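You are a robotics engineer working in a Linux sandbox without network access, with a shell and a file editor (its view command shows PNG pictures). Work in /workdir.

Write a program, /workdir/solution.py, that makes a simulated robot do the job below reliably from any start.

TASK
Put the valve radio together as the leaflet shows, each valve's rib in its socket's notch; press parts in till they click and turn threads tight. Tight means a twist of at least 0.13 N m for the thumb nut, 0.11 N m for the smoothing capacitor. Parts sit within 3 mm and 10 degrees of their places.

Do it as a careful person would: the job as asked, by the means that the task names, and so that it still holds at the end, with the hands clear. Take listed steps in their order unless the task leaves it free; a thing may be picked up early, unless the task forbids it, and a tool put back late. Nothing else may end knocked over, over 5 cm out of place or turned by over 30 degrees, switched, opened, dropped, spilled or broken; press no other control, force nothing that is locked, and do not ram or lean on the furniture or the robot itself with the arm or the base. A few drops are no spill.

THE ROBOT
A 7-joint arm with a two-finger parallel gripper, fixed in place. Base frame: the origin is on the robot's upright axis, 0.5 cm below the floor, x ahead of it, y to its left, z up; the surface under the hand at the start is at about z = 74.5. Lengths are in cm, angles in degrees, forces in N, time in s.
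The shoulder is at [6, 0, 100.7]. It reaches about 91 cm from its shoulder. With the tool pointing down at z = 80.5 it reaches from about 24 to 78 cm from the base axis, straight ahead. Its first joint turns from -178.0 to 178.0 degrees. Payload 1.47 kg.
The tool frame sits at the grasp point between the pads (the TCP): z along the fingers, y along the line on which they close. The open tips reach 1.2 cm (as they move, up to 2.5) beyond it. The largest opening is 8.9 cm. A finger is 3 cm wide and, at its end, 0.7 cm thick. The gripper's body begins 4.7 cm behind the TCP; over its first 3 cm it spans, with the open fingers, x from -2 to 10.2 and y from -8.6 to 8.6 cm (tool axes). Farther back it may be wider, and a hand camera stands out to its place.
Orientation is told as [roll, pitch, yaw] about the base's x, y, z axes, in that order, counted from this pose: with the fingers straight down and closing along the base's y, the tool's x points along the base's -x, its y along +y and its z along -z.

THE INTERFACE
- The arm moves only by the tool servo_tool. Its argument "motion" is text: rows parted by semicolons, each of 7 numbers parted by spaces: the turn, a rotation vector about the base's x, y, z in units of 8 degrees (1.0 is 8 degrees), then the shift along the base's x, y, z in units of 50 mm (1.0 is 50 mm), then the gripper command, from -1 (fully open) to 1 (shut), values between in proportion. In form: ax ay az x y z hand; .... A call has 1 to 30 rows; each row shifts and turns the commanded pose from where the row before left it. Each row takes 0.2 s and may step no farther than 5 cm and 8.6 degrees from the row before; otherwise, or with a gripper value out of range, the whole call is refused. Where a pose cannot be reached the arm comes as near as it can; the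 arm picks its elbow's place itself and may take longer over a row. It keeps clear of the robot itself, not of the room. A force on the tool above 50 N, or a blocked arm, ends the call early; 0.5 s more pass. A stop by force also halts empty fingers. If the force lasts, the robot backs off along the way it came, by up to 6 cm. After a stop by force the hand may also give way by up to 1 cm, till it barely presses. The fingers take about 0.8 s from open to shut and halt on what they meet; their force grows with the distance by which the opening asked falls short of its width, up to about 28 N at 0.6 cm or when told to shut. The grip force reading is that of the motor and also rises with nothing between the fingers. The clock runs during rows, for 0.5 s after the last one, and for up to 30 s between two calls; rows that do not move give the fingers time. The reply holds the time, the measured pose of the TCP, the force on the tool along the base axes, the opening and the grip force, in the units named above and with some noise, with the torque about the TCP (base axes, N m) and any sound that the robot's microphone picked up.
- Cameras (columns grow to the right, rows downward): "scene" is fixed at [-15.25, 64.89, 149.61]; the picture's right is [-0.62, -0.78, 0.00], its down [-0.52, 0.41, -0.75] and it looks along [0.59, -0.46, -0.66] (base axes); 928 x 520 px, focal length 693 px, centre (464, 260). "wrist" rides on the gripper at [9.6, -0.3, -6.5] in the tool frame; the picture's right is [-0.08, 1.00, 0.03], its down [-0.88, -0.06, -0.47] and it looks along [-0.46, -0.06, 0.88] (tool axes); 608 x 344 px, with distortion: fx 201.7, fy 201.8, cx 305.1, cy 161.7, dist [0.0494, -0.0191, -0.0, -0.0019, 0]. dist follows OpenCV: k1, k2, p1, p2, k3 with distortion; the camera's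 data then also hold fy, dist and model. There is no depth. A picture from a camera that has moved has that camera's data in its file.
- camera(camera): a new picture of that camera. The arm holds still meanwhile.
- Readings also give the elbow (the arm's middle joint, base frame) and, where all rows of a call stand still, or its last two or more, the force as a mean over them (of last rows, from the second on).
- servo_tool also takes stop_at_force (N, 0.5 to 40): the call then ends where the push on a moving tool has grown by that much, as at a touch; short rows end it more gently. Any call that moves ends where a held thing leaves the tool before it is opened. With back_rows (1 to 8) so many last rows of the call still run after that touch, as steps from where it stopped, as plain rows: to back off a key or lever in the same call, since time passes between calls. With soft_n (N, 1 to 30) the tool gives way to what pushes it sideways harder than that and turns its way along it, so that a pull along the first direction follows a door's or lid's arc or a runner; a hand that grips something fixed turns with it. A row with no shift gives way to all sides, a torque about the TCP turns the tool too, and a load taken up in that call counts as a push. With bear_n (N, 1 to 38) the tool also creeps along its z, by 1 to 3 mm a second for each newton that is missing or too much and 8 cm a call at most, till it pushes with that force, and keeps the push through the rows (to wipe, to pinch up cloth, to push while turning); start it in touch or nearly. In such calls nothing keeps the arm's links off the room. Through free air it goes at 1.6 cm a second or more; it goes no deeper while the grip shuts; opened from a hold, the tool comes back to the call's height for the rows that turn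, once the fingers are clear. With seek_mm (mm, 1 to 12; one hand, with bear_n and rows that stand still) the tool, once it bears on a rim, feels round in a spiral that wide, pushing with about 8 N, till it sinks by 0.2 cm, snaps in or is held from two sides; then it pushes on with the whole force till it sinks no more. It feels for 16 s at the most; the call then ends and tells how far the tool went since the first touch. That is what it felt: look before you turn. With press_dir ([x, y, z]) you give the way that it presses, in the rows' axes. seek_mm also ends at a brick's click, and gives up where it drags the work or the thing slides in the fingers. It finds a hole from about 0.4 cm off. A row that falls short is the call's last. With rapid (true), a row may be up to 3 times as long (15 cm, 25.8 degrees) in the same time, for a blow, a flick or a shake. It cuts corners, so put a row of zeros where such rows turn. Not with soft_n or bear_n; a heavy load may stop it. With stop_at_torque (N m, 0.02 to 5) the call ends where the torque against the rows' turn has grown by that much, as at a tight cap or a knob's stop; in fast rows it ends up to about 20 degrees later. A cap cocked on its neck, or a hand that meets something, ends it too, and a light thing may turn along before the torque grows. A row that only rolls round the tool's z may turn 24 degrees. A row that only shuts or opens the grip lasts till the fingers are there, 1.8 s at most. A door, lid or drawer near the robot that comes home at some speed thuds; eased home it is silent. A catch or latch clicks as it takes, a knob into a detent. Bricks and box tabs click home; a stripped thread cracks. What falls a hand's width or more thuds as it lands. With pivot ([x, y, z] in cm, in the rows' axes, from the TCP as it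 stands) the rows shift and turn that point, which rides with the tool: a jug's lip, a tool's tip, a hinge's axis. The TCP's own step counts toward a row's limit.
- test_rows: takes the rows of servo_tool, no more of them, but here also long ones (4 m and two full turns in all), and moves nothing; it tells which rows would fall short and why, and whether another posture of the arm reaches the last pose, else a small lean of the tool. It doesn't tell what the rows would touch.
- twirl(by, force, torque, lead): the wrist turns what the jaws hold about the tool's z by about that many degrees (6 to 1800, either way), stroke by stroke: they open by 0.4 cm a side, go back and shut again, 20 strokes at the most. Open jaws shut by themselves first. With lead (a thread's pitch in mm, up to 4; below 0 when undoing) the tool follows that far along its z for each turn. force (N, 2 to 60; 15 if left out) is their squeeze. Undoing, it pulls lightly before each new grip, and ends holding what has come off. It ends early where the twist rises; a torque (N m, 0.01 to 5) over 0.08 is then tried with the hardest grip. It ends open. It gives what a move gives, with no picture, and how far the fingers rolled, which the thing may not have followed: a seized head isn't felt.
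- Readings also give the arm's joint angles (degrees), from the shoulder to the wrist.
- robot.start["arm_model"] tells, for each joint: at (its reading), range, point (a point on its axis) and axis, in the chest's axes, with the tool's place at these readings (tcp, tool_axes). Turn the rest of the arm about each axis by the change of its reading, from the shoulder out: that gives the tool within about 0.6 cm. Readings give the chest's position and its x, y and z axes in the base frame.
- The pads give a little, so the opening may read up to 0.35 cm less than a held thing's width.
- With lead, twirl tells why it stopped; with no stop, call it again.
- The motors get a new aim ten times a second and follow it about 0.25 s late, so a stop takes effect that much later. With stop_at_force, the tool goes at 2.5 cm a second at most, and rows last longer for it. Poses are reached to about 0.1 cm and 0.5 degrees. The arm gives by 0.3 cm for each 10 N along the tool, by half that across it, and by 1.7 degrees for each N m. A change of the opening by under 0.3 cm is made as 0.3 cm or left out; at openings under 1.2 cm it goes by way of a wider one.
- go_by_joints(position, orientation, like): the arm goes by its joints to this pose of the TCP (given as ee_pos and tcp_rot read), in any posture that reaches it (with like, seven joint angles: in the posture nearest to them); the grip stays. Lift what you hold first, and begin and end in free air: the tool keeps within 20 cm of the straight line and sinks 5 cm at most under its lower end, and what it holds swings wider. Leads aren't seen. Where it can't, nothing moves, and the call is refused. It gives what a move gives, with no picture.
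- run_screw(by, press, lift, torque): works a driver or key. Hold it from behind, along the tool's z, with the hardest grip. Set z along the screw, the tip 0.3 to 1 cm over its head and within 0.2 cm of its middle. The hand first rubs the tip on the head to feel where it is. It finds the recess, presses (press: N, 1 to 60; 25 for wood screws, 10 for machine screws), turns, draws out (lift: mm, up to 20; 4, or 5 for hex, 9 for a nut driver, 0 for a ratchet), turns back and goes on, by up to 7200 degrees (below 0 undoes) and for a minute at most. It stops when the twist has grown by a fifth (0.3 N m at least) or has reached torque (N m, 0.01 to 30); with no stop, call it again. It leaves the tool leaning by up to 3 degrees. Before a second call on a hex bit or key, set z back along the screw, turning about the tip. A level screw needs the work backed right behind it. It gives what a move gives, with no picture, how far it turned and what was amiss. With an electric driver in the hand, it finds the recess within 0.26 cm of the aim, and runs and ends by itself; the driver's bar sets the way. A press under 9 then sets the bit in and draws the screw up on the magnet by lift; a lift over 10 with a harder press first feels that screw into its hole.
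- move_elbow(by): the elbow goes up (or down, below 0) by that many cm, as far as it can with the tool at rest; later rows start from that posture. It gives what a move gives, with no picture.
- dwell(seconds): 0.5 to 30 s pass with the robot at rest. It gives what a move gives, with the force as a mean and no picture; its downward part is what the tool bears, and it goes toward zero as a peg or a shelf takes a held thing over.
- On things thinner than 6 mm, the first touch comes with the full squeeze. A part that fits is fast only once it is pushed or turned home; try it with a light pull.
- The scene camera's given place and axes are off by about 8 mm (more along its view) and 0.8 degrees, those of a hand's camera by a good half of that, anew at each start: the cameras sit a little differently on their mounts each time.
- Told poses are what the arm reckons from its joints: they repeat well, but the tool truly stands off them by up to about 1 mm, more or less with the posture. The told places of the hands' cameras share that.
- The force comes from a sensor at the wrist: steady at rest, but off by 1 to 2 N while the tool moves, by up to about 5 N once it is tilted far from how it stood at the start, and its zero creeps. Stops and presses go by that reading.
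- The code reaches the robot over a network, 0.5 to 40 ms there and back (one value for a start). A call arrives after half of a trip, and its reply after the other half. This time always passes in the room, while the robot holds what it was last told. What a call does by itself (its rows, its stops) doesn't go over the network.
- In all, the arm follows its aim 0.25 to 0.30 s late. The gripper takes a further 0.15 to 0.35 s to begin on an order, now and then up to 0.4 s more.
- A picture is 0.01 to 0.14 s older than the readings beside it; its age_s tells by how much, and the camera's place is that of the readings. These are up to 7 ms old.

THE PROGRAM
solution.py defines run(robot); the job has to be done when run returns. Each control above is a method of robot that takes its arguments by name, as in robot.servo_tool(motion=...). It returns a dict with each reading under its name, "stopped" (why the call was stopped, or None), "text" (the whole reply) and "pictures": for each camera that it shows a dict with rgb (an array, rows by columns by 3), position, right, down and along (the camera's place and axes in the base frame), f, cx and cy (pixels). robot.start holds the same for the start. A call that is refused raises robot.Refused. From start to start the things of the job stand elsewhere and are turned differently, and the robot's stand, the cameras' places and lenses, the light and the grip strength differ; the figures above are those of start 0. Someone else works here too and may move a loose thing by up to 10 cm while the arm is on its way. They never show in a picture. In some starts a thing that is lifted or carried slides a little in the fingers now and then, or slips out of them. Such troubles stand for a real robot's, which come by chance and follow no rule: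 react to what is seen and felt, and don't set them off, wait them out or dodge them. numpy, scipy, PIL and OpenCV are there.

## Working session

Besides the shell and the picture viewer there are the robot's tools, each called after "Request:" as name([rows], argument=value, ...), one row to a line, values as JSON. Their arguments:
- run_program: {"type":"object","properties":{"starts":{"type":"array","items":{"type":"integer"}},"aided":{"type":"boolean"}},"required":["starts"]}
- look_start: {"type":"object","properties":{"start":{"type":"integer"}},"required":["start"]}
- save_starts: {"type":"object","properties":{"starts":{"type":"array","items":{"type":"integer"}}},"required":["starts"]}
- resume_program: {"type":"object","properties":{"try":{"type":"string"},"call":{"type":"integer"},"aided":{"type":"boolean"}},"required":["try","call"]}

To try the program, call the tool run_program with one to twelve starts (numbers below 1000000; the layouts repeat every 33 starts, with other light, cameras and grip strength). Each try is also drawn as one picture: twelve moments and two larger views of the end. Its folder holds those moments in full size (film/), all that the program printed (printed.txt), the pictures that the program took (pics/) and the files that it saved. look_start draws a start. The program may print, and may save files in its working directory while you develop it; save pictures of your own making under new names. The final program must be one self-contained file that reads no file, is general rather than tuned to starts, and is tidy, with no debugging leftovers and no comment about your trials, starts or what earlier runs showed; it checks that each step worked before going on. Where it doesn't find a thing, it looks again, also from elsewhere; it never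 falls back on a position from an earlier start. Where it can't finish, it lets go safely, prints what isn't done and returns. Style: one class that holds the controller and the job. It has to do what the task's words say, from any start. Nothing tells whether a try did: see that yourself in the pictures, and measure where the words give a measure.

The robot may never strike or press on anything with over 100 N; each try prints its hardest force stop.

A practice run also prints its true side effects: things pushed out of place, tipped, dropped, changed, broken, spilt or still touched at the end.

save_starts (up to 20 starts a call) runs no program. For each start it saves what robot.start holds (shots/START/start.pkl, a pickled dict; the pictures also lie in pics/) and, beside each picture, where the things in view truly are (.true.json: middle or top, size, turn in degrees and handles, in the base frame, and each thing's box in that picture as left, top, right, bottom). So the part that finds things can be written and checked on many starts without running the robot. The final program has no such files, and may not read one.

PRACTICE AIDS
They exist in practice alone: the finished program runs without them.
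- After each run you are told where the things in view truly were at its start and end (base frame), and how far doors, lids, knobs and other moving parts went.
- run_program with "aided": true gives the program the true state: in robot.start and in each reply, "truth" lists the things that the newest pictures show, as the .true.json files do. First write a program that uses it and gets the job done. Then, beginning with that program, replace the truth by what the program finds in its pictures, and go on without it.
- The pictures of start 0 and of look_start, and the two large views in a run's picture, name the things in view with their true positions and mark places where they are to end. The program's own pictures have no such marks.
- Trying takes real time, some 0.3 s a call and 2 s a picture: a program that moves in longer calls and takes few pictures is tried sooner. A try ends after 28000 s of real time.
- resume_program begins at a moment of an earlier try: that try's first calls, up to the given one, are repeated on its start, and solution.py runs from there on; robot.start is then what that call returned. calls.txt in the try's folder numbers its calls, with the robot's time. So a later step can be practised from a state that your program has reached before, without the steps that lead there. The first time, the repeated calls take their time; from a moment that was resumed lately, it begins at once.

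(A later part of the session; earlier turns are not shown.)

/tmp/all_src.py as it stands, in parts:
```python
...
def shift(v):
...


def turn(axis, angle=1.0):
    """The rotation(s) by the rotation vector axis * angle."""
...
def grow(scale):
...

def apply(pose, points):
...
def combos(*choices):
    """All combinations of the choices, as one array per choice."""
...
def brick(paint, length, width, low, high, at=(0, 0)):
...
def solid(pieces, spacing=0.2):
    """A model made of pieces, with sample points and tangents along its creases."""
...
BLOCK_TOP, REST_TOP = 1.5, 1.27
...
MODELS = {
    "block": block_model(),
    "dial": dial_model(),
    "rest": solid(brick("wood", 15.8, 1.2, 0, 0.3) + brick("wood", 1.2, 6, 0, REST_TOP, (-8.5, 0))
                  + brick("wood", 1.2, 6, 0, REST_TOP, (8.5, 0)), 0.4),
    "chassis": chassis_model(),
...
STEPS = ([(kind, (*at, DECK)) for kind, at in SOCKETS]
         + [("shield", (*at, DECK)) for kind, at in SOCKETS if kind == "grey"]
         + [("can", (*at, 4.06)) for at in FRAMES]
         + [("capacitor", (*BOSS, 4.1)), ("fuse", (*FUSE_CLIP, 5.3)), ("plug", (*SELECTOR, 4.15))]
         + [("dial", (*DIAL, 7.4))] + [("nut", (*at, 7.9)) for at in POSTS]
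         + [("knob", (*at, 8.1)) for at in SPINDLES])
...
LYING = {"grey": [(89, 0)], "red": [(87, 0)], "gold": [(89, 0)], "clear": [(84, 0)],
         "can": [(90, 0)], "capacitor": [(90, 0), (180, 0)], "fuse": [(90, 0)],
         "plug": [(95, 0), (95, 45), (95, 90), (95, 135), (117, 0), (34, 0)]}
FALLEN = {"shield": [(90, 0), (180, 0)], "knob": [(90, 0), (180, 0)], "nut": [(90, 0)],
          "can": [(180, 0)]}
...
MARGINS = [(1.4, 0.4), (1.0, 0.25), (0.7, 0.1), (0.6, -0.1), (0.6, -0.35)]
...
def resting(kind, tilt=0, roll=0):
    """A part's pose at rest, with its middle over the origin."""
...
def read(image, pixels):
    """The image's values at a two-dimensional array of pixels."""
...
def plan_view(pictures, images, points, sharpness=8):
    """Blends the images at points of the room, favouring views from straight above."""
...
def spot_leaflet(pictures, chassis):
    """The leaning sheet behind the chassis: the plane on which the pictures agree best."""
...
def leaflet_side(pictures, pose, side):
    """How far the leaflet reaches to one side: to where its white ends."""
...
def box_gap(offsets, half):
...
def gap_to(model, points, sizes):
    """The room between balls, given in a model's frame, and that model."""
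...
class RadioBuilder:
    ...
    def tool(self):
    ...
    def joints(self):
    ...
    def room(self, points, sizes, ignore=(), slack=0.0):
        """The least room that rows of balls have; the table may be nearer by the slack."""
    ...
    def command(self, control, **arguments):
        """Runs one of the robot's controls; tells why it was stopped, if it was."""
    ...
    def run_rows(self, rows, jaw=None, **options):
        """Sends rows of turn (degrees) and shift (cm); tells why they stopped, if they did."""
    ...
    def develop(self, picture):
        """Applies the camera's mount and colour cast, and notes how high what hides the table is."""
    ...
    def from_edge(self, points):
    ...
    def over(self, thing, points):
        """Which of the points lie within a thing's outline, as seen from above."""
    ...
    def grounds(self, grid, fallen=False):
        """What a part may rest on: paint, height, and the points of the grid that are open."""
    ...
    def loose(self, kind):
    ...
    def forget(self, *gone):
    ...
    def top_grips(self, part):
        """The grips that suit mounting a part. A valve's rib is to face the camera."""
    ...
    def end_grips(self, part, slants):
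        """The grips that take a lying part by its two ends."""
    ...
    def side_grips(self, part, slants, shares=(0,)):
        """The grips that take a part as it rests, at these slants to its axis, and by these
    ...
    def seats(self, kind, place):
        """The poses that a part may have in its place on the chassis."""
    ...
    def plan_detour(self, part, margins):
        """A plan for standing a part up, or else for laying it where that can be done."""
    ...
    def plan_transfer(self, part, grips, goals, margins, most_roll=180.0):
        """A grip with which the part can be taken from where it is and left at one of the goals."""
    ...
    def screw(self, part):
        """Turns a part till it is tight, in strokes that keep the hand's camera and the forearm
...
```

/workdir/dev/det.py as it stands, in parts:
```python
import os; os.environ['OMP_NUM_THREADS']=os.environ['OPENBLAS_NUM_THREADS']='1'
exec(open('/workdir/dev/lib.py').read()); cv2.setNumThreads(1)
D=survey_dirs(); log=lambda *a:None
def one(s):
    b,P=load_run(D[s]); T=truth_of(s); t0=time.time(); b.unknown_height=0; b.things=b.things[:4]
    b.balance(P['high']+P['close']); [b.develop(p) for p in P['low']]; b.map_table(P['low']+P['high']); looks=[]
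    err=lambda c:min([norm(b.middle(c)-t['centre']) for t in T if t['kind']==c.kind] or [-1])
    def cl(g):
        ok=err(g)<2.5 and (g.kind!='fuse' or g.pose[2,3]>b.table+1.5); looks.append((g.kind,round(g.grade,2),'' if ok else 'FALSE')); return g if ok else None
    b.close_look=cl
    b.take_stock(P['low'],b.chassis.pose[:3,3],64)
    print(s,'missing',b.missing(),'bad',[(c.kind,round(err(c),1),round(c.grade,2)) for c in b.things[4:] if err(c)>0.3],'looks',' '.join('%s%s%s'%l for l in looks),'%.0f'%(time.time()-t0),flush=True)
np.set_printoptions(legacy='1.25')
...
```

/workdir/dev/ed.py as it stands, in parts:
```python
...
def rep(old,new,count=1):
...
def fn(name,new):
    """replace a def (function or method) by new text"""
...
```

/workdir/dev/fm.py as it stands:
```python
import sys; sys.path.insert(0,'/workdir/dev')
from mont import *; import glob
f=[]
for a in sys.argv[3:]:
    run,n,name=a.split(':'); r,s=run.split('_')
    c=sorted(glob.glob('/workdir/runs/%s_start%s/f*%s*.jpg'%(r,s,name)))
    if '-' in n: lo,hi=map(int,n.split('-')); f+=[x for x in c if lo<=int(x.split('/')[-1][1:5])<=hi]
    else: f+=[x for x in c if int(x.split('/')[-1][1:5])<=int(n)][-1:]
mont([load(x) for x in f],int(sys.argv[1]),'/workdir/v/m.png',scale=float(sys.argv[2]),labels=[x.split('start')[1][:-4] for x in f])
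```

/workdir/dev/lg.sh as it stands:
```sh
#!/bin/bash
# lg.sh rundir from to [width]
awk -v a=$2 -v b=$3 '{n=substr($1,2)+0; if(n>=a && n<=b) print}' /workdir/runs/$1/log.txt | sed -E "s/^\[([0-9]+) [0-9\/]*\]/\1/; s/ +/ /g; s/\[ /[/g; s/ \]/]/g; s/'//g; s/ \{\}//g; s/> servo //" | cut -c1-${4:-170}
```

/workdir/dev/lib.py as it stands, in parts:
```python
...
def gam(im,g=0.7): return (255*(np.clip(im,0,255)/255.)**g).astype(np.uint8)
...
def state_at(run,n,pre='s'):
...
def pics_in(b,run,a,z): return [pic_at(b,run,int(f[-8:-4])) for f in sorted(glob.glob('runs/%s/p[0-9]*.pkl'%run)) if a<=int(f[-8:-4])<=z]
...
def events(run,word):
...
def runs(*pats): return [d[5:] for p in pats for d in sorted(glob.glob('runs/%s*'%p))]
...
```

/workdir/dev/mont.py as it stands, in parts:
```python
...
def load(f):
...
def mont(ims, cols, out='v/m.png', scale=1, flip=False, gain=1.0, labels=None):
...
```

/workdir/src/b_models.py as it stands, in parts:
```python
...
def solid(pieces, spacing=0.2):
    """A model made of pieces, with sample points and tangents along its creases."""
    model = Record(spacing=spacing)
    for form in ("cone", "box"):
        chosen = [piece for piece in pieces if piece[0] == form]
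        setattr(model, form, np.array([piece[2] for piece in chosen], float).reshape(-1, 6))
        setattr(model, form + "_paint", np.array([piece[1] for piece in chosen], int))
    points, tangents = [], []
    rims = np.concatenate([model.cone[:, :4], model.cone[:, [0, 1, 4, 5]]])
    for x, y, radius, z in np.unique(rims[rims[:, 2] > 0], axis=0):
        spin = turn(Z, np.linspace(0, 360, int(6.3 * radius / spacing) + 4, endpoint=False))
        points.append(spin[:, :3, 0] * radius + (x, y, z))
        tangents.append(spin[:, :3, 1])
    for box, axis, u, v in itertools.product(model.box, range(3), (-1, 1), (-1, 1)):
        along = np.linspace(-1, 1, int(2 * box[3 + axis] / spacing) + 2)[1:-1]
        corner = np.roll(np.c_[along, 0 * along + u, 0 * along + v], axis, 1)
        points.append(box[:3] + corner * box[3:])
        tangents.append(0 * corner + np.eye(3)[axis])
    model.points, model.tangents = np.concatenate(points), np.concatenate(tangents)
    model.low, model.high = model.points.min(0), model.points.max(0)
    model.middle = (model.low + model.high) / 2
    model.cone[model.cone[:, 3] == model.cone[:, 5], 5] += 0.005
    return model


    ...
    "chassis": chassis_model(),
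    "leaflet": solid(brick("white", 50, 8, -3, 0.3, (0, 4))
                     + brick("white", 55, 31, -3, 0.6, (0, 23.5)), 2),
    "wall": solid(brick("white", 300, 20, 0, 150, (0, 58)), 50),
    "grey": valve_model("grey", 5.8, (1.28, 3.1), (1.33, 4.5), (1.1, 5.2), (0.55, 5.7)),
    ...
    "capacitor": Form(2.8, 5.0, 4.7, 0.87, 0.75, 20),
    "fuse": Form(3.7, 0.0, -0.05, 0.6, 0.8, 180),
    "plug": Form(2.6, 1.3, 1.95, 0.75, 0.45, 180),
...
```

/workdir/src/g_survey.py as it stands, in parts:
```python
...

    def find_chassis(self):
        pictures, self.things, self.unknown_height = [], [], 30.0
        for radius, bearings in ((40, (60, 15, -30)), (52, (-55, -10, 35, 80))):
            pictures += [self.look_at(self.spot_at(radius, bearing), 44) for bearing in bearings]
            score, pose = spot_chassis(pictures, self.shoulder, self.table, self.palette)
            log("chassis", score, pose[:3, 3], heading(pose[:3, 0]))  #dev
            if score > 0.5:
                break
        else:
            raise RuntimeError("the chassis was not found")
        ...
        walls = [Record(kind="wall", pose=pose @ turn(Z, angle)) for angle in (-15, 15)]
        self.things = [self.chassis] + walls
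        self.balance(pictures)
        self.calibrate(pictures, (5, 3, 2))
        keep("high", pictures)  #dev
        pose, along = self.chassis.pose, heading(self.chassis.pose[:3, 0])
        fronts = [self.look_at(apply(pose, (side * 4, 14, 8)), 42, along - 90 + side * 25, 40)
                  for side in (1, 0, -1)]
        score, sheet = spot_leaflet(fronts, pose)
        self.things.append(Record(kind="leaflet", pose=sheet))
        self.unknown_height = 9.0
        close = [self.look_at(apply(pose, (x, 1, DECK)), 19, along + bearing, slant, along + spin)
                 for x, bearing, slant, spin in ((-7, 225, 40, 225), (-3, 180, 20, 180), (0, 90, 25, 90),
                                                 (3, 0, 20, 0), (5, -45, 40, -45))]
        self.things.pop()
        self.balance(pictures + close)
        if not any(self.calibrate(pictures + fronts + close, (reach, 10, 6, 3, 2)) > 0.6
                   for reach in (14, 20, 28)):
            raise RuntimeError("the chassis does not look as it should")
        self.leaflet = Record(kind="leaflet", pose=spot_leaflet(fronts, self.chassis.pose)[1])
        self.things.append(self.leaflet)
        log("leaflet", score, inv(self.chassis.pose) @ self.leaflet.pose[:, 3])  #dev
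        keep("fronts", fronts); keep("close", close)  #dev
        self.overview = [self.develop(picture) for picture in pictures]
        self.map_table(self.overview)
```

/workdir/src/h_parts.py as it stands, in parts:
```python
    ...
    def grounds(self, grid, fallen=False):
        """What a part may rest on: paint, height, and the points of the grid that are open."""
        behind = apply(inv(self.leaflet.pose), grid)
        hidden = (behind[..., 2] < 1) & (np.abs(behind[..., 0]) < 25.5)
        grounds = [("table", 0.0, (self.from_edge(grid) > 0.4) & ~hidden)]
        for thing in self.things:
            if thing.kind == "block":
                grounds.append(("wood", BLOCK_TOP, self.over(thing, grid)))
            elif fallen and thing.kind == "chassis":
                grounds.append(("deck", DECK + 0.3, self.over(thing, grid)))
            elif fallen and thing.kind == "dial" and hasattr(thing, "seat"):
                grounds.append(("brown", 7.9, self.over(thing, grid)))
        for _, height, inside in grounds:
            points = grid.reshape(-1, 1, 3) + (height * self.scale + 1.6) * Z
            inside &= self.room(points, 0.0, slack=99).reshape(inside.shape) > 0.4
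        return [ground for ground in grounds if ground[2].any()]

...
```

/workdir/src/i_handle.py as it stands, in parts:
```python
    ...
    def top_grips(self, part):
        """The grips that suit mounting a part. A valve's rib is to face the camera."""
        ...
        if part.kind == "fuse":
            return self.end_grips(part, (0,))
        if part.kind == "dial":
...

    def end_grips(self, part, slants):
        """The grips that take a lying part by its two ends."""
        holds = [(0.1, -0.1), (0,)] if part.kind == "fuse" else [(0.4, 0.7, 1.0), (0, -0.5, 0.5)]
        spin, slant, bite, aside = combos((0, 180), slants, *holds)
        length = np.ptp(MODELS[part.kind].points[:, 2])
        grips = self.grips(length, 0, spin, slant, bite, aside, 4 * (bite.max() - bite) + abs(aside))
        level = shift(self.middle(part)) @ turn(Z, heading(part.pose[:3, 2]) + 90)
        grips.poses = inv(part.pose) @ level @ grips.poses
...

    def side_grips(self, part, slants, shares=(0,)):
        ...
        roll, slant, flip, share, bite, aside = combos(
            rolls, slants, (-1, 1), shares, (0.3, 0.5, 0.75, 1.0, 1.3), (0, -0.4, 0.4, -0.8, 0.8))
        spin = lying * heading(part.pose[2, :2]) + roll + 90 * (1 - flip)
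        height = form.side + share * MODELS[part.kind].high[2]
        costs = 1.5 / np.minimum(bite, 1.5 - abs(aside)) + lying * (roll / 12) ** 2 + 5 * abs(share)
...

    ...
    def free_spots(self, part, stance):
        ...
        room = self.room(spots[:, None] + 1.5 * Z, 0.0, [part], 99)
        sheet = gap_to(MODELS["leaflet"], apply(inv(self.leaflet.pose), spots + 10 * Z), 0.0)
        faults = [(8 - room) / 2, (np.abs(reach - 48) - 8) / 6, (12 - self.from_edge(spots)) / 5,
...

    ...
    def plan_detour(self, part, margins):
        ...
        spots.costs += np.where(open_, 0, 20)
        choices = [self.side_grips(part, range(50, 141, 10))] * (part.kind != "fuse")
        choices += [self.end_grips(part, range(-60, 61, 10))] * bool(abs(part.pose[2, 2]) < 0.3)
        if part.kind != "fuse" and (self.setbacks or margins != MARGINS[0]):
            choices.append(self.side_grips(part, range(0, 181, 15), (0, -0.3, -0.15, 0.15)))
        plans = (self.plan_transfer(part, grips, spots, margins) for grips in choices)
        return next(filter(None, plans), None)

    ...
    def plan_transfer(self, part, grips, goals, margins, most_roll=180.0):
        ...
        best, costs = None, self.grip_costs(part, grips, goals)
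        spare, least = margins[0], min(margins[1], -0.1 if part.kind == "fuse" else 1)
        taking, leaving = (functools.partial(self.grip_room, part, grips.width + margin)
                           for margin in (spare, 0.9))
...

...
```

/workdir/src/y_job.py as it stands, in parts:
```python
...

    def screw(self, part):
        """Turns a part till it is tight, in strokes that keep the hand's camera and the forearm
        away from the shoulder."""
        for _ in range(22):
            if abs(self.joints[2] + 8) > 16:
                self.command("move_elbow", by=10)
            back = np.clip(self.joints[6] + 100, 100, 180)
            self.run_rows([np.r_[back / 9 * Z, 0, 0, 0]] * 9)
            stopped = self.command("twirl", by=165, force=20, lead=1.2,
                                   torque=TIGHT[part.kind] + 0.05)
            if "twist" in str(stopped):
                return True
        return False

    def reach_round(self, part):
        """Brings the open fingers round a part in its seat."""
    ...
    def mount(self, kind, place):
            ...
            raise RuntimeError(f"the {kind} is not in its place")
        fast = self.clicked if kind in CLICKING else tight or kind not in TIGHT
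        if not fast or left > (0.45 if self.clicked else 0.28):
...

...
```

View /workdir/v/m.png

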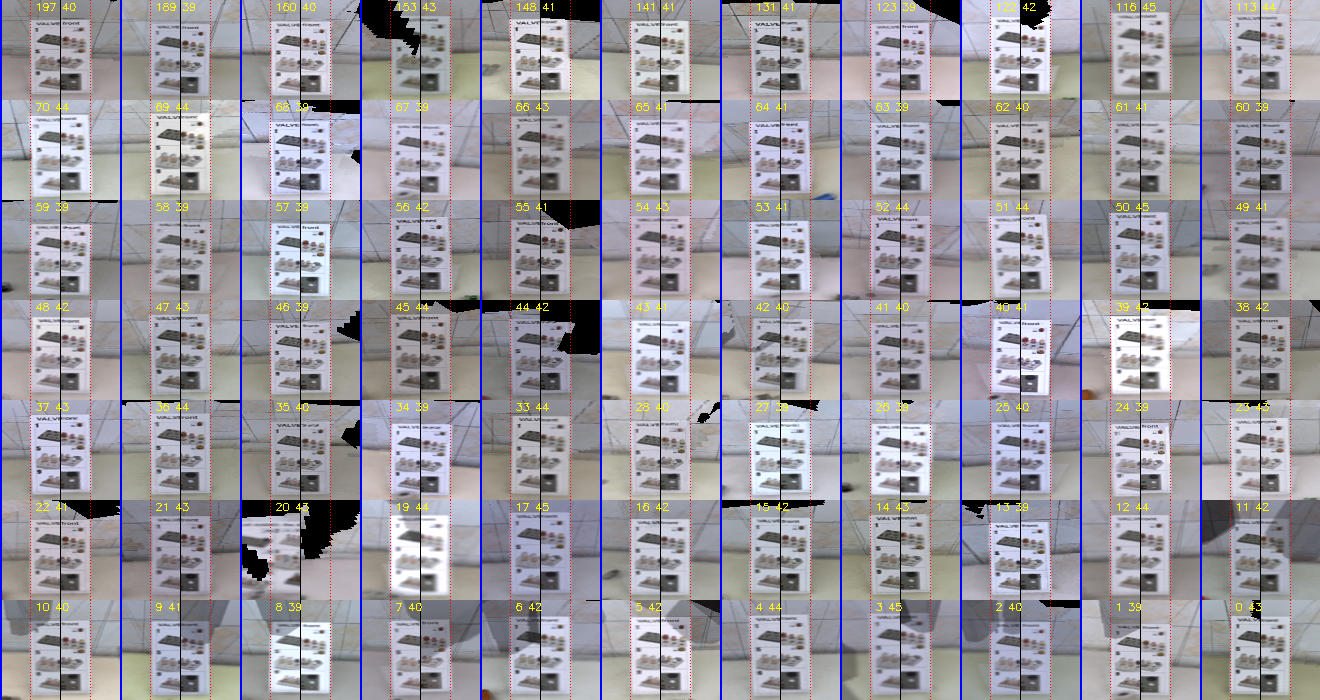

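```bash
cd /workdir && cat > /tmp/e4.py <<'E'
exec(open('/workdir/dev/ed.py').read())
rep('''    "leaflet": solid(brick("white", 50, 8, -3, 0.3, (0, 4))
                     + brick("white", 55, 31, -3, 0.6, (0, 23.5)), 2),
''','''    "leaflet": solid(brick("white", 30, 37, -1, 0.4, (0, 18.5)), 2),
''')
rep('''        score, sheet = spot_leaflet(fronts, pose)
        self.things.append(Record(kind="leaflet", pose=sheet))
''','''        self.place_leaflet(fronts, 3.0)
''')
rep('''        self.things.pop()
''','''        self.forget(*self.loose("leaflet"))
''')
rep('''        self.leaflet = Record(kind="leaflet", pose=spot_leaflet(fronts, self.chassis.pose)[1])
        self.things.append(self.leaflet)
        log("leaflet", score, inv(self.chassis.pose) @ self.leaflet.pose[:, 3])  #dev
''','''        self.place_leaflet(fronts, 1.0)
''')
rep('''    def find_chassis(self):
''','''    def place_leaflet(self, pictures, margin):
        """Covers the leaflet with two overlapping boards, which reach a margin beyond its sides."""
        self.sheet = spot_leaflet(pictures, self.chassis.pose)
        for side in (-1, 1):
            offset = leaflet_side(pictures, self.sheet, side) + margin - 15 * self.scale
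            self.things.append(Record(kind="leaflet", pose=self.sheet @ shift(side * offset * X)))

    def find_chassis(self):
''')
rep('''        behind = apply(inv(self.leaflet.pose), grid)
        hidden = (behind[..., 2] < 1) & (np.abs(behind[..., 0]) < 25.5)
''','''        behind = np.array([apply(inv(board.pose), grid) for board in self.loose("leaflet")])
        hidden = np.any((behind[..., 2] < 1) & (np.abs(behind[..., 0]) < 16), 0)
''')
rep('''gap_to(MODELS["leaflet"], apply(inv(self.leaflet.pose), spots + 10 * Z), 0.0)''','''box_gap(apply(inv(self.sheet), spots + 10 * Z), (23, 33, 0))''')
fn('screw','''    def screw(self, part):
        """Turns a part till it is tight, in strokes that keep the hand's camera and the forearm
        away from the shoulder, and the finger tips off what is under the part."""
        level = (part.pose @ inv(part.grip))[2, 3] + max(self.felt_offset, 0) + 0.2
        for _ in range(22):
            if abs(self.joints[2] + 8) > 16:
                self.command("move_elbow", by=10)
            back = np.clip(self.joints[6] + 100, 100, 180)
            self.run_rows([np.r_[back * Z, (level - self.tool[2, 3]) * Z] / 9] * 9)
            stopped = self.command("twirl", by=165, force=20, lead=1.2,
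                                   torque=TIGHT[part.kind] + 0.05)
            if "twist" in str(stopped):
                return True
        return False
''')
rep('''        fast = self.clicked if''','''        if kind in TIGHT and left > 0.1 and self.setbacks < 2:
            raise RuntimeError(f"the {kind} is not yet down")
        fast = self.clicked if''')
E
python3 /tmp/e4.py; grep -n "self.leaflet" src/*.py; grep -n "leaflet" dev/*.py | cut -c1-170
```

```text
dev/lib.py:23:    P={}; b.leaflet=[t for t in b.things if t.kind=='leaflet'][0]; b.chart=likeness_chart(b.palette.colours[0])
dev/lib.py:54:    b.leaflet=Record(kind='leaflet',pose=b.chassis.pose@shift(60*Y)@turn(X,60)); b.plan=level_grid((41,30),75,.5,b.table); b.inland=b.plan[...,0]*0+9
dev/lib.py:83:    b.things=[Record(**t.__dict__) for t in p.info['things']]; b.chassis=b.things[0]; b.leaflet=[t for t in b.things if t.kind=='leaflet'][0]; b.held=None; 
```

```bash
cd /workdir && python3 - <<'E'
s=open('dev/lib.py').read()
s=s.replace("    P={}; b.leaflet=[t for t in b.things if t.kind=='leaflet'][0]; ","""    if not hasattr(b,'sheet'):
        b.things=[t for t in b.things if t.kind!='leaflet']; F=pickle.load(open(d+'/fronts.pkl','rb')); rest=b.things[3:]; b.things=b.things[:3]
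        for p in F: p.lens=b.lens; b.develop(p)
        b.place_leaflet(F,1.0); b.things+=rest
    b.fixed=b.things[1:5]
    P={}; """)
s=s.replace("b.leaflet=[t for t in b.things if t.kind=='leaflet'][0]; b.held=None","b.things=b.things[:1]+b.fixed+[t for t in b.things[1:] if t.kind not in('leaflet','wall')]; b.held=None")
open('dev/lib.py','w').write(s)
for f in ('dev/det.py','dev/dry.py'):
    s=open(f).read(); s=s.replace('things[:4]','things[:5]').replace('things[4:]','things[5:]'); open(f,'w').write(s)
E
time python3 dev/dry.py 015,016,017,026 0 | cut -c1-200; dev/lg.sh 026_start113 740 800 170 | grep -v "  > " | head -30
```

```text
24 0 34 ['nut x4']
27 0 36 ['nut x4', 'nut x4']
43 jobs
745 look block [(0.9, 0.85, 0)] [61.47 1.16 75.61] 
752 look plug [(0.74, 0.82, 92)] [67.77 -20.45 75.79] [1. -0.01 -0.05]
752 plan plug 4.56 lean 52.9 40.0 to [62.61 -0.56 75.3] 0.0
757 last look 0.77 [-0.02 -0.04]
761 z 86.53 F [-0.3 -1.1 0.7] T [0.22 -0.03 0.01] open 0.00 {stopped: stopped in row 7: the held thing left the tool; the commanded pose is now the measured one, heard: t
761 TROUBLE a move was stopped: stopped in row 7: the held thing left the tool; the commanded pose is now the measured one [(mount, 1930), (insert, 1903), (make_ready, 17
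767 chassis 0.56 0.89 [-0.03 0.03] 0.06
782 look block [(0.9, 0.87, 0)] [61.48 1.15 75.58] 
real	8m8.915s
user	15m56.528s
sys	0m1.195s
```

```bash
cd /workdir && cat > /tmp/e4.py <<'E'
exec(open('/workdir/dev/ed.py').read())
rep('''            elif fallen and thing.kind == "dial" and hasattr(thing, "seat"):
                grounds.append(("brown", 7.9, self.over(thing, grid)))
''','''            elif fallen and thing.kind == "dial":
                height = 7.9 if hasattr(thing, "seat") else REST_TOP + 0.5
                grounds.append(("brown", height, self.over(thing, grid)))
''')
E
python3 /tmp/e4.py; dev/lg.sh 020_start65 1446 1500 150 | grep -v "  > " | head -20; echo; dev/lg.sh 020_start66 1359 1455 150 | grep -v "  > " | head -30; echo;  dev/lg.sh 020_start67 1512 1560 150 | grep -v "  > " | head; rm -f v/m.png; python3 dev/fm.py 8 0.55 020_65:1446-1500:fuse 020_66:1359-1470:fuse 020_67:1512-1560:fuse 020_68:1389-1572:fuse
```

```text
1446 DROP fuse [39.42 -9.54 8.71] 
1448 TROUBLE dropped on purpose [(mount, 1917), (insert, 1895), (travel, 2088), (travel, 1064), (glide, 966), (run_rows, 2086)]
1454 chassis 0.41 0.8 [-0.02 0.] 0.07
1470 look fuse [(0.5, 0.23, 92)] [39.51 -9.62 75.01] 
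1470 stock fuse 0.23 [39.51 -9.62 75.01] 92.07
1477 look fuse [(0.55, 0.25, 89)] [39.53 -9.61 75.] 
1477 MARGINS (1.0, 0.25)
1477 MARGINS (0.7, 0.1)
1477 MARGINS (0.6, -0.1)
1477 MARGINS (0.6, -0.35)
1477 TROUBLE there is no way to grip the fuse [(mount, 1917), (insert, 1890), (make_ready, 1773)]
1482 chassis 0.53 0.83 [0.01 0.01] -0.04
1489 look fuse [(0.56, 0.24, 91)] [39.5 -9.62 74.99] 
1489 MARGINS (1.0, 0.25)
1489 MARGINS (0.7, 0.1)
1489 MARGINS (0.6, -0.1)
1489 MARGINS (0.6, -0.35)
1489 TROUBLE there is no way to grip the fuse [(mount, 1917), (insert, 1890), (make_ready, 1773)]
1494 chassis 0.56 0.83 [0. 0.03] 0.01

1359 DROP fuse [32.58 -10.21 11.46] 
1361 TROUBLE dropped on purpose [(mount, 1917), (insert, 1895), (travel, 2088), (travel, 1064), (glide, 966), (run_rows, 2086)]
1367 chassis 0.51 0.85 [0.06 -0.07] -0.06
1384 look fuse [(0.24, 0.22, 90)] [21.57 -26.32 74.95] 
1390 look fuse [(0.23, 0.21, 90)] [21.56 -26.28 74.92] 
1390 stock fuse 0.21 [21.56 -26.28 74.92] 90.22
1396 look fuse [(0.26, 0.2, 90)] [21.19 -30.78 74.93] 
1402 look fuse [(0.24, 0.2, 91)] [21.24 -30.49 74.99] 
1402 plan fuse 5.26 lean 0.0 0.0 to [33.55 -1.59 79.45] 90.0
1406 last look 0.04 [0.07 0.2]
1406 TROUBLE the fuse has been moved [(mount, 1917), (insert, 1892), (take, 1689)]
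1411 chassis 0.47 0.76 [-0.05 0.07] -0.03
1417 look fuse [(0.12, 0.21, 89)] [21.15 -31.43 74.94] 
1417 plan fuse 7.41 lean 0.0 0.0 to [33.5 -1.51 79.45] 90.0
1421 last look 0.06 [-0.09 -0.41]
1424 TROUBLE the fuse is not in the fingers as it should be [(mount, 1917), (insert, 1892), (take, 1697), (check_grip, 1701)]
1430 chassis 0.57 0.85 [-0.01 0.] 0.02
1445 look fuse [(0.15, 0.32, 85)] [33.77 -7.37 74.89] 
1445 stock fuse 0.32 [33.77 -7.37 74.89] 85.48
1451 look fuse [(0.2, 0.34, 89)] [33.58 -7.42 74.79] 
1451 MARGINS (1.0, 0.25)
1451 MARGINS (0.7, 0.1)
1451 MARGINS (0.6, -0.1)
1451 MARGINS (0.6, -0.35)
1451 TROUBLE there is no way to grip the fuse [(mount, 1917), (insert, 1890), (make_ready, 1773)]

1512 DROP fuse [47.92 -19.46 8.67] 
1514 TROUBLE dropped on purpose [(mount, 1917), (insert, 1895), (travel, 2088), (travel, 1064), (glide, 966), (run_rows, 2086)]
1520 chassis 0.5 0.93 [0. 0.05] -0.03
1535 look fuse [(0.17, 0.26, 87)] [50.74 -15.23 74.86] 
1535 stock fuse 0.26 [50.74 -15.23 74.86] 87.87
1541 look fuse [(0.15, 0.24, 89)] [50.79 -15.17 74.94] 
1541 MARGINS (1.0, 0.25)
1541 MARGINS (0.7, 0.1)
1541 MARGINS (0.6, -0.1)
1541 MARGINS (0.6, -0.35)
```

View /workdir/v/m.png

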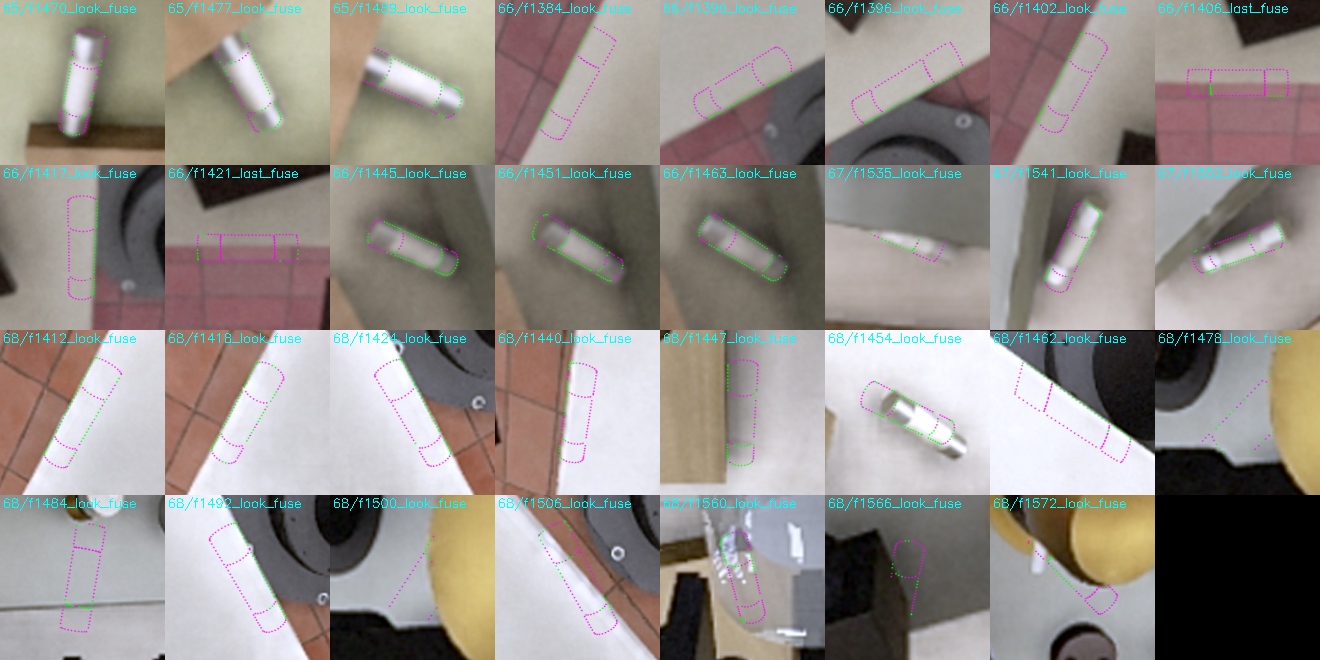

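```bash
cd /workdir && for c in "65 2235 2320" "66 1975 2060" "68 2005 2080" "70 2310 2380"; do set -- $c; dev/lg.sh 020_start$1 $2 $3 110 | grep -v "chassis 0\|MARG" | sed 's/\[(mount.*//' | head -14; echo; done; rm -f v/m.png; python3 dev/fm.py 8 0.55 020_65:2255-2290:nut 020_66:1995-2040:nut 020_68:2025-2055:nut 020_69:2685-2710:nut 020_70:2335-2365:nut
```

```text
2236 > twirl {by: 165, force: 20, lead: 1.2, torque: 0.18} z 84.58 F [0.3 -1.8 1.2] T [0.27 0.07 0.] open 2.84
2237 > move_ {by: 10} z 84.58 F [0.1 -1.6 1.2] T [0.24 0.04 0.] open 2.84 {out of reach, approached as far as 
2239 > twirl {by: 165, force: 20, lead: 1.2, torque: 0.18} z 84.55 F [0.2 -1.7 1.1] T [0.25 0.05 0.] open 2.88
2240 > move_ {by: 10} z 84.55 F [0.1 -1.7 1.1] T [0.26 0.04 0.] open 2.88 {out of reach, approached as far as 
2242 > twirl {by: 165, force: 20, lead: 1.2, torque: 0.18} z 84.53 F [0.1 -1.6 1.3] T [0.24 0.04 -0.01] open 2
2243 > move_ {by: 10} z 84.53 F [0.1 -1.6 1.3] T [0.24 0.04 0.] open 2.77 {out of reach, approached as far as 
2245 > twirl {by: 165, force: 20, lead: 1.2, torque: 0.18} z 84.50 F [0.1 -1.8 1.1] T [0.27 0.04 0.] open 2.84
2246 > move_ {by: 10} z 84.50 F [0.1 -1.8 0.9] T [0.27 0.04 0.] open 2.84 {out of reach, approached as far as 
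2248 > twirl {by: 165, force: 20, lead: 1.2, torque: 0.18} z 84.47 F [-0.1 -1.8 1.1] T [0.27 0.02 0.] open 2.8
2249 > move_ {by: 10} z 84.47 F [-0.2 -1.7 1.3] T [0.26 0. 0.] open 2.84 {out of reach, approached as far as t
2251 > twirl {by: 165, force: 20, lead: 1.2, torque: 0.18} z 84.45 F [0.2 -1.5 1.1] T [0.24 0.06 -0.01] open 2
2252 > move_ {by: 10} z 84.45 F [0.1 -1.6 1.1] T [0.24 0.05 -0.01] open 2.63 {out of reach, approached as far 
2254 > twirl {by: 165, force: 20, lead: 1.2, torque: 0.18} z 84.43 F [0.2 -1.9 1.2] T [0.29 0.05 0.] open 2.88
2260 top at -0.05

1990 look nut [(0.27, 0.35, 0)] [32.89 -15.02 76.55] 
1990 stock nut 0.35 [32.89 -15.02 76.55] 0.0
1996 look nut [(0.23, 0.27, 0)] [32.77 -15.08 76.63] 
1996 plan nut 9.51 lean 15.0 15.0 to [37.18 -40.31 74.49] 0.0
2000 last look 0.3 [0.07 0.15]
2003 TROUBLE the nut is not in the fingers as it should be 
2018 stock nut 0.6 [43.04 -30.55 75.14] 80.69
2024 look nut [(0.42, 0.38, 90)] [38.85 -29.51 75.33] 
2030 look nut [(0.6, 0.64, 82)] [43.05 -30.58 75.12] 
2030 plan nut 8.71 lean 7.69 7.69 to [46.63 -37.74 75.38] 82.69
2034 last look 0.24 [-0.12 0.05]
2035 TROUBLE the fingers met something beside the nut 
2046 look nut [(0.46, 0.41, 86)] [40.07 -29.47 75.36] 
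2052 look nut [(0.54, 0.66, 83)] [43.12 -30.63 75.13] 

2006 > twirl {by: 165, force: 20, lead: 1.2, torque: 0.18} z 83.45 F [0.4 -0.3 0.] T [0.01 0.06 -0.05] open 2.
2008 > twirl {by: 165, force: 20, lead: 1.2, torque: 0.18} z 83.38 F [0.3 -0.2 -0.3] T [0. 0.06 -0.05] open 2.
2010 > twirl {by: 165, force: 20, lead: 1.2, torque: 0.18} z 83.37 F [0.3 -0.1 -0.2] T [-0.01 0.05 -0.05] open
2012 > twirl {by: 165, force: 20, lead: 1.2, torque: 0.18} z 83.37 F [0.3 -0.2 -0.3] T [0.01 0.05 -0.05] open 
2014 > twirl {by: 165, force: 20, lead: 1.2, torque: 0.18} z 83.37 F [0.2 -0.1 -0.3] T [-0.03 0.03 -0.05] open
2016 > twirl {by: 165, force: 20, lead: 1.2, torque: 0.18} z 83.37 F [0.4 -0.1 -0.2] T [-0.02 0.05 -0.05] open
2018 > twirl {by: 165, force: 20, lead: 1.2, torque: 0.18} z 83.37 F [0.2 -0.4 -0.2] T [0.02 0.03 -0.05] open 
2024 top at -0.02
2025 DONE nut True -0.02
2031 look nut [(-1.0, 0.58, 89)] [34.57 -12.68 74.42] 
2031 plan nut 7.57 lean 0.0 0.0 to [31.16 -41.25 74.49] 90.0
2035 last look 0.44 [0. 0.03]
2036 TROUBLE the fingers met something beside the nut 
2048 look nut [(0.73, 0.61, 89)] [34.58 -12.67 74.4] 

2311 > twirl {by: 165, force: 20, lead: 1.2, torque: 0.18} z 85.02 F [0.7 0.5 -0.5] T [-0.03 0.16 0.01] open 2
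2317 top at -0.05
2318 DONE nut True -0.05
2326 look nut [(-1.0, 0.4, 101)] [41.57 -31.98 75.21] 
2326 TROUBLE there is no way to grip the nut 
2338 look nut [(0.55, 0.4, 97)] [41.54 -31.98 75.31] 
2338 plan nut 29.5 lean 2.49 2.49 to [42.7 -40.15 75.95] 97.51
2342 last look 0.42 [-0.07 0.06]
2343 TROUBLE the fingers met something beside the nut 
2354 look nut [(0.47, 0.54, 92)] [41.21 -28.54 75.54] 
2360 look nut [(0.81, 0.62, 90)] [41.83 -32.01 75.52] 
2360 plan nut 11.65 lean 9.68 9.68 to [40.44 -42.29 75.81] 90.32
2364 last look 0.29 [0.16 0.08]
2365 TROUBLE the fingers met something beside the nut 
```

View /workdir/v/m.png

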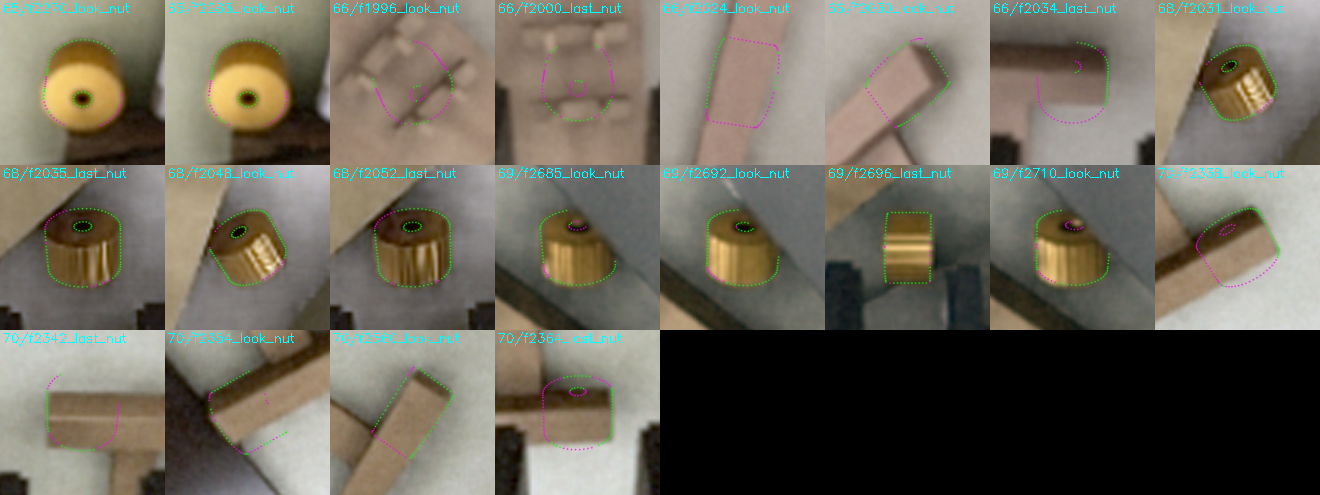

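```bash
cd /workdir && cat > /tmp/a.py <<'E'
exec(open('/workdir/dev/lib.py').read())
ims=[]
for run in runs('026','020'):
    E=events(run,'look rest')
    if not E: continue
    n=E[0][0]; b=state_at(run,n+15); R=b.loose('rest')[0]; P=pics_in(b,run,n-6,n)
    u,v=np.meshgrid(np.arange(-13,13,0.08),np.arange(5,-5,-0.08)); pts=apply(R.pose,np.stack([u,v,0*u+REST_TOP],-1)*b.scale)
    im=gam(plan_view(P,[p.image for p in P],pts,4)[0]).copy()
    for x in (-9.1,-7.9,7.9,9.1): im[::3,int((x+13)/.08)]=(255,0,0)
    for y in (-3,3): im[int((5-y)/.08),::3]=(255,0,0)
    cv2.putText(im,run[9:]+' %.2f '%b.scale+E[0][1][10:25],(70,15),0,.45,(255,0,0)); ims.append(im)
mont(ims,4)
E
rm -f v/m.png; python3 /tmp/a.py
```

```text
(no output)
```

View /workdir/v/m.png

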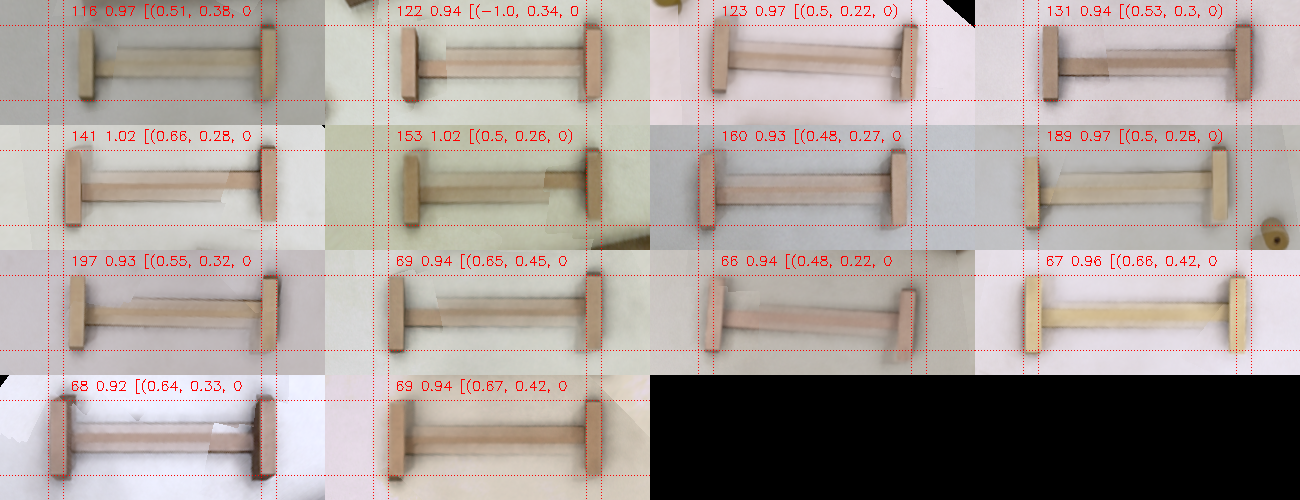

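```bash
cd /workdir && cat > /tmp/e4.py <<'E'
exec(open('/workdir/dev/ed.py').read())
rep('''    "rest": solid(brick("wood", 15.8, 1.2, 0, 0.3) + brick("wood", 1.2, 6, 0, REST_TOP, (-8.5, 0))
                  + brick("wood", 1.2, 6, 0, REST_TOP, (8.5, 0)), 0.4),''','''    "rest": solid(brick("wood", 14.2, 1.2, 0, 0.3) + brick("wood", 1.3, 6, 0, REST_TOP, (-7.7, 0))
                  + brick("wood", 1.3, 6, 0, REST_TOP, (7.7, 0)), 0.4),''')
E
python3 /tmp/e4.py; cat > dev/wall.py <<'E'
# parts against chassis/block: at which margin is a plan found
import os; os.environ['OMP_NUM_THREADS']=os.environ['OPENBLAS_NUM_THREADS']='1'
exec(open('/workdir/dev/lib.py').read()); cv2.setNumThreads(1); log=lambda *a:None
def one(kind):
    out=[]; rng=np.random.default_rng(1); t0=time.time()
    for run in ('026_start116','026_start153','026_start160'):
        n=events(run,'plan '+kind)[0][0]; b=state_at(run,n); b.setbacks=1; b.failures=[]
        part=b.loose(kind)[0]
        for i in range(int(sys.argv[2])):
            o=b.chassis if i%3 else b.loose('block')[0]
            while True:
                rest=grow(b.scale)@resting(kind,*(LYING.get(kind) or FALLEN[kind])[0])@grow(1/b.scale)
                d=turn(Z,rng.uniform(0,360))[:3,0]; R=turn(Z,rng.uniform(0,360))@rest
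                for r in np.arange(5,30,0.1):
                    part.pose=shift(o.pose[:3,3]+d*r)@R; pts=apply(part.pose,MODELS[kind].points[::3]*b.scale)
                    if b.room(pts[None],0.,[part],99)[0]>0: break
                if b.from_edge(pts).min()>0: break
            for k,m in enumerate(MARGINS):
                plan=kind=='fuse' and b.plan_transfer(part,b.top_grips(part),b.seats(kind,dict(STEPS)[kind]),m)
                plan=plan or b.plan_detour(part,m)
                if plan: break
            out.append(str(k) if plan else 'X')
    print(kind,''.join(sorted(out)),'%.0f s'%(time.time()-t0),flush=True)
from multiprocessing import Pool
with Pool(2) as p: p.map(one,sys.argv[1].split(','),1)
E
python3 dev/wall.py fuse,nut,knob,plug,grey,shield,can,clear 6
```

```text
fuse 4XXXXXXXXXXXXXXXXX 10 s
nut 233334444XXXXXXXXX 95 s
knob 0000001233333334XX 127 s
grey 000000000001122344 59 s
plug 000000002444XXXXXX 105 s
shield 000000000000000002 30 s
can 00000000000001122X 32 s
clear 000000000000000023 40 s
```

```bash
cd /workdir && cat > /tmp/e4.py <<'E'
exec(open('/workdir/dev/ed.py').read())
rep("return self.end_grips(part, (0,))","return self.end_grips(part, (0,), (0.1, -0.1), (0,))")
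rep('''    def end_grips(self, part, slants):''','''    def end_grips(self, part, slants, bites, asides):''')
rep('''        holds = [(0.1, -0.1), (0,)] if part.kind == "fuse" else [(0.4, 0.7, 1.0), (0, -0.5, 0.5)]
        spin, slant, bite, aside = combos((0, 180), slants, *holds)
        length = np.ptp(MODELS[part.kind].points[:, 2])
        grips = self.grips(length, 0, spin, slant, bite, aside, 4 * (bite.max() - bite) + abs(aside))
''','''        spin, slant, bite, aside = combos((0, 180), slants, bites, asides)
        costs = 4 * (bite.max() - bite) + 2 * aside ** 2
        grips = self.grips(MODELS[part.kind].length, 0, spin, slant, bite, aside, costs)
''')
rep('''    model.middle = (model.low + model.high) / 2
''','''    model.middle, model.length = (model.low + model.high) / 2, model.high[2] - model.low[2]
''')
rep("(0.3, 0.5, 0.75, 1.0, 1.3), (0, -0.4, 0.4, -0.8, 0.8))","(0.3, 0.5, 0.75, 1.0, 1.3), np.arange(-3, 4) * 0.4)")
rep("share * MODELS[part.kind].high[2]","share * MODELS[part.kind].length")
rep('"fuse": Form(3.7,','"fuse": Form(1.0,')
rep('''        choices = [self.side_grips(part, range(50, 141, 10))] * (part.kind != "fuse")
        choices += [self.end_grips(part, range(-60, 61, 10))] * bool(abs(part.pose[2, 2]) < 0.3)
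        if part.kind != "fuse" and (self.setbacks or margins != MARGINS[0]):
''','''        choices = [self.side_grips(part, range(50, 141, 10))]
        if abs(part.pose[2, 2]) < 0.3:
            asides = np.linspace(-1, 1, 9) * {"nut": 1.8, "knob": 1.8, "fuse": 1.4}.get(part.kind, 1)
            choices.append(self.end_grips(part, range(-60, 61, 10), (0, 0.3, 0.7, 1), asides))
        if self.setbacks or margins != MARGINS[0]:
''')
rep('''        spare, least = margins[0], min(margins[1], -0.1 if part.kind == "fuse" else 1)
''','''        cradled = part.kind == "fuse" and part.pose[2, 3] > self.table + BLOCK_TOP
        spare, least = margins[0], min(margins[1], -0.1 if cradled else 1)
''')
E
python3 /tmp/e4.py; grep -n "form.width\|HANDLING\[.*\].width" src/*.py | cut -c1-140;  python3 dev/wall.py fuse,nut,knob,plug 6
```

```text
src/i_handle.py:124:            return self.grips(form.width, form.tips, spin, 0, bite, aside, abs(aside) - 6 * bite)
src/i_handle.py:127:            return self.grips(form.width, form.tips, spin, costs=((spin - 90) / 60) ** 2)
src/i_handle.py:128:        width = 1.12 if part.kind == "plug" else form.width
src/i_handle.py:152:        return self.grips(form.width, height, spin, slant * flip, bite, aside, costs)
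fuse 0000233344444XXXXX 27 s
nut 000000000012344XXX 72 s
knob 0000000000000013XX 98 s
plug 0000000011222333XX 120 s
```

```bash
cd /workdir && cat dev/refind.py; cat dev/fell.py; rm -f v/m.png; python3 dev/fell.py 020 knob 2>&1 | cut -c1-170
```

```text
import os; os.environ['OMP_NUM_THREADS']=os.environ['OPENBLAS_NUM_THREADS']='1'
exec(open('/workdir/dev/lib.py').read()); cv2.setNumThreads(1); log=lambda *a:None
def cases(run,kinds):
    for n,t in events(run,'DROP'):
        kind=t.split()[1]
        if kind not in kinds and 'all' not in kinds: continue
        b=state_at(run,n+2,'t'); at=np.r_[b.tool[:2,3],b.table]; b.forget(b.held); b.held=None; b.setbacks=1
        P=pics_in(b,run,n,n+24)[1:4]
        known=[b.middle(t) for t in b.things if t.kind==kind]
        T=[t for p in P for t in truth_at(run,p.n) if t['kind']==kind and all(norm((t['centre']-k)[:2])>1 for k in known)]
        if T and T[-1]['centre'][2]>b.table-1 and np.abs(T[-1]['centre']-at).max()<24: yield b,n,kind,at,P,T[-1]
def one(run):
    R=[]
    for b,n,kind,at,P,T in cases(run,sys.argv[2].split(',')):
        C=[c for c in b.candidates([kind],P,at,24,3,True) if b.is_new(c)]; places=[]; hit=None
        for c in C:
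            if norm(b.middle(c)-T['centre'])<3: hit=c; break
            if all(norm(b.middle(c)-p)>3 for p in places): places.append(b.middle(c))
        R.append((kind,'%s:%d'%(run[-2:],n),apply(inv(b.chassis.pose),T['centre']).round(0),T['tilt'],hit and (len(places),round(float(hit.score),2),round(float(hit.grade),2),int(lean(hit.pose[:3,2])))))
    return R
if __name__=='__main__':
    from multiprocessing import Pool
    with Pool(2) as p: R=sum(p.map(one,runs(*sys.argv[1].split(',')),1),[])
    good=collections.Counter()
    for r in sorted(R,key=lambda r:r[0]):
        if r[4] and r[4][0]==0 and r[4][2]>0.3: good[r[0]]+=1
        else: print(*r)
    print(dict(good))
exec(open('/workdir/dev/lib.py').read())
import re
for run in runs(sys.argv[1]):
    ev=events(run,'(?:DROP|DONE|GIVE UP|look |stock )'); out=[]
    for i,(n,t) in enumerate(ev):
        if not t.startswith('DROP'): continue
        kind=t.split()[1]
        if len(sys.argv)>2 and kind not in sys.argv[2:]: continue
        end=next(((m,u) for m,u in ev[i+1:] if u.startswith(('DONE','GIVE'))),(0,'?'))
        b=state_at(run,n+2,'t'); at=b.tool[:3,3]
        look=next(((m,u) for m,u in ev[i+1:] if u.startswith('look '+kind) and m<=end[0]),None)
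        known=[t.pose[:3,3] for t in b.things if t.kind==kind and t is not b.held]
        T=[]
        for m in range(n+8,min(n+60,end[0])):
            T=[t for t in truth_at(run,m) if t['kind']==kind and all(norm((t['centre']-k)[:2])>3.2 for k in known)] or T
        s='%s:%d %s %s'%(run[-2:],n,kind,'ok' if end[1][0]=='D' else 'FAIL')
        if T: s+=' true %s t%d'%(apply(inv(b.chassis.pose),T[0]['centre']).round(1),T[0]['tilt'])
        if look: s+=' seen@%d %s'%(look[0],re.search(r'\((.*?)\)',look[1]).group(1))
        print(re.sub(' +',' ',s))
65:2367 knob ok true [ -7.2 -15.1 1.3] t85 seen@2391 0.37, 0.54, 0
65:2398 knob ok true [ -7.1 -15.2 1.3] t85 seen@2422 0.49, 0.25, 90
65:2477 knob ok true [ -7.1 -15.2 1.3] t85 seen@2501 -1.0, 0.52, 98
66:2182 knob FAIL true [ 27.4 -10.9 1.3] t90 seen@2206 0.33, 0.16, 95
66:2253 knob FAIL true [ 27.3 -11. 1.3] t90 seen@2276 0.17, 0.73, 88
67:2288 knob FAIL true [-21.5 8.5 1.4] t90 seen@2311 0.15, 0.07, 0
67:2389 knob FAIL true [-21.5 8.5 1.4] t90 seen@2412 0.12, 0.08, 0
68:2156 knob ok true [ 4.7 -14.9 1.2] t85 seen@2181 0.36, 0.68, 0
68:2188 knob ok true [ 4.7 -14.9 1.2] t85 seen@2211 0.51, 0.73, 0
68:2219 knob ok true [-9.9 -5.8 12. ] t0 seen@2242 0.33, 0.69, 80
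68:2337 knob ok true [-26.8 -7.3 0.8] t0 seen@2360 0.34, 0.57, 87
68:2402 knob ok true [ 2.6 -5.8 8.3] t0 seen@2426 0.45, 0.74, 0
68:2434 knob ok true [ 2.6 -5.8 8.3] t0
69:2793 knob ok seen@2816 0.64, 0.88, 0
69:2842 knob ok seen@2865 0.28, 0.22, 179
69:2904 knob ok seen@2927 0.33, 0.08, 0
69:3045 knob FAIL true [-24.1 -5.5 1.3] t90 seen@3068 0.23, 0.07, 0
70:2468 knob ok seen@2492 0.68, 0.79, 0
70:2501 knob ok seen@2524 0.7, 0.86, 0
70:2532 knob ok seen@2555 0.52, 0.77, 177
```

View /workdir/v/m.png

```text
The path /workdir/v/m.png does not exist. Please provide a valid path.
```

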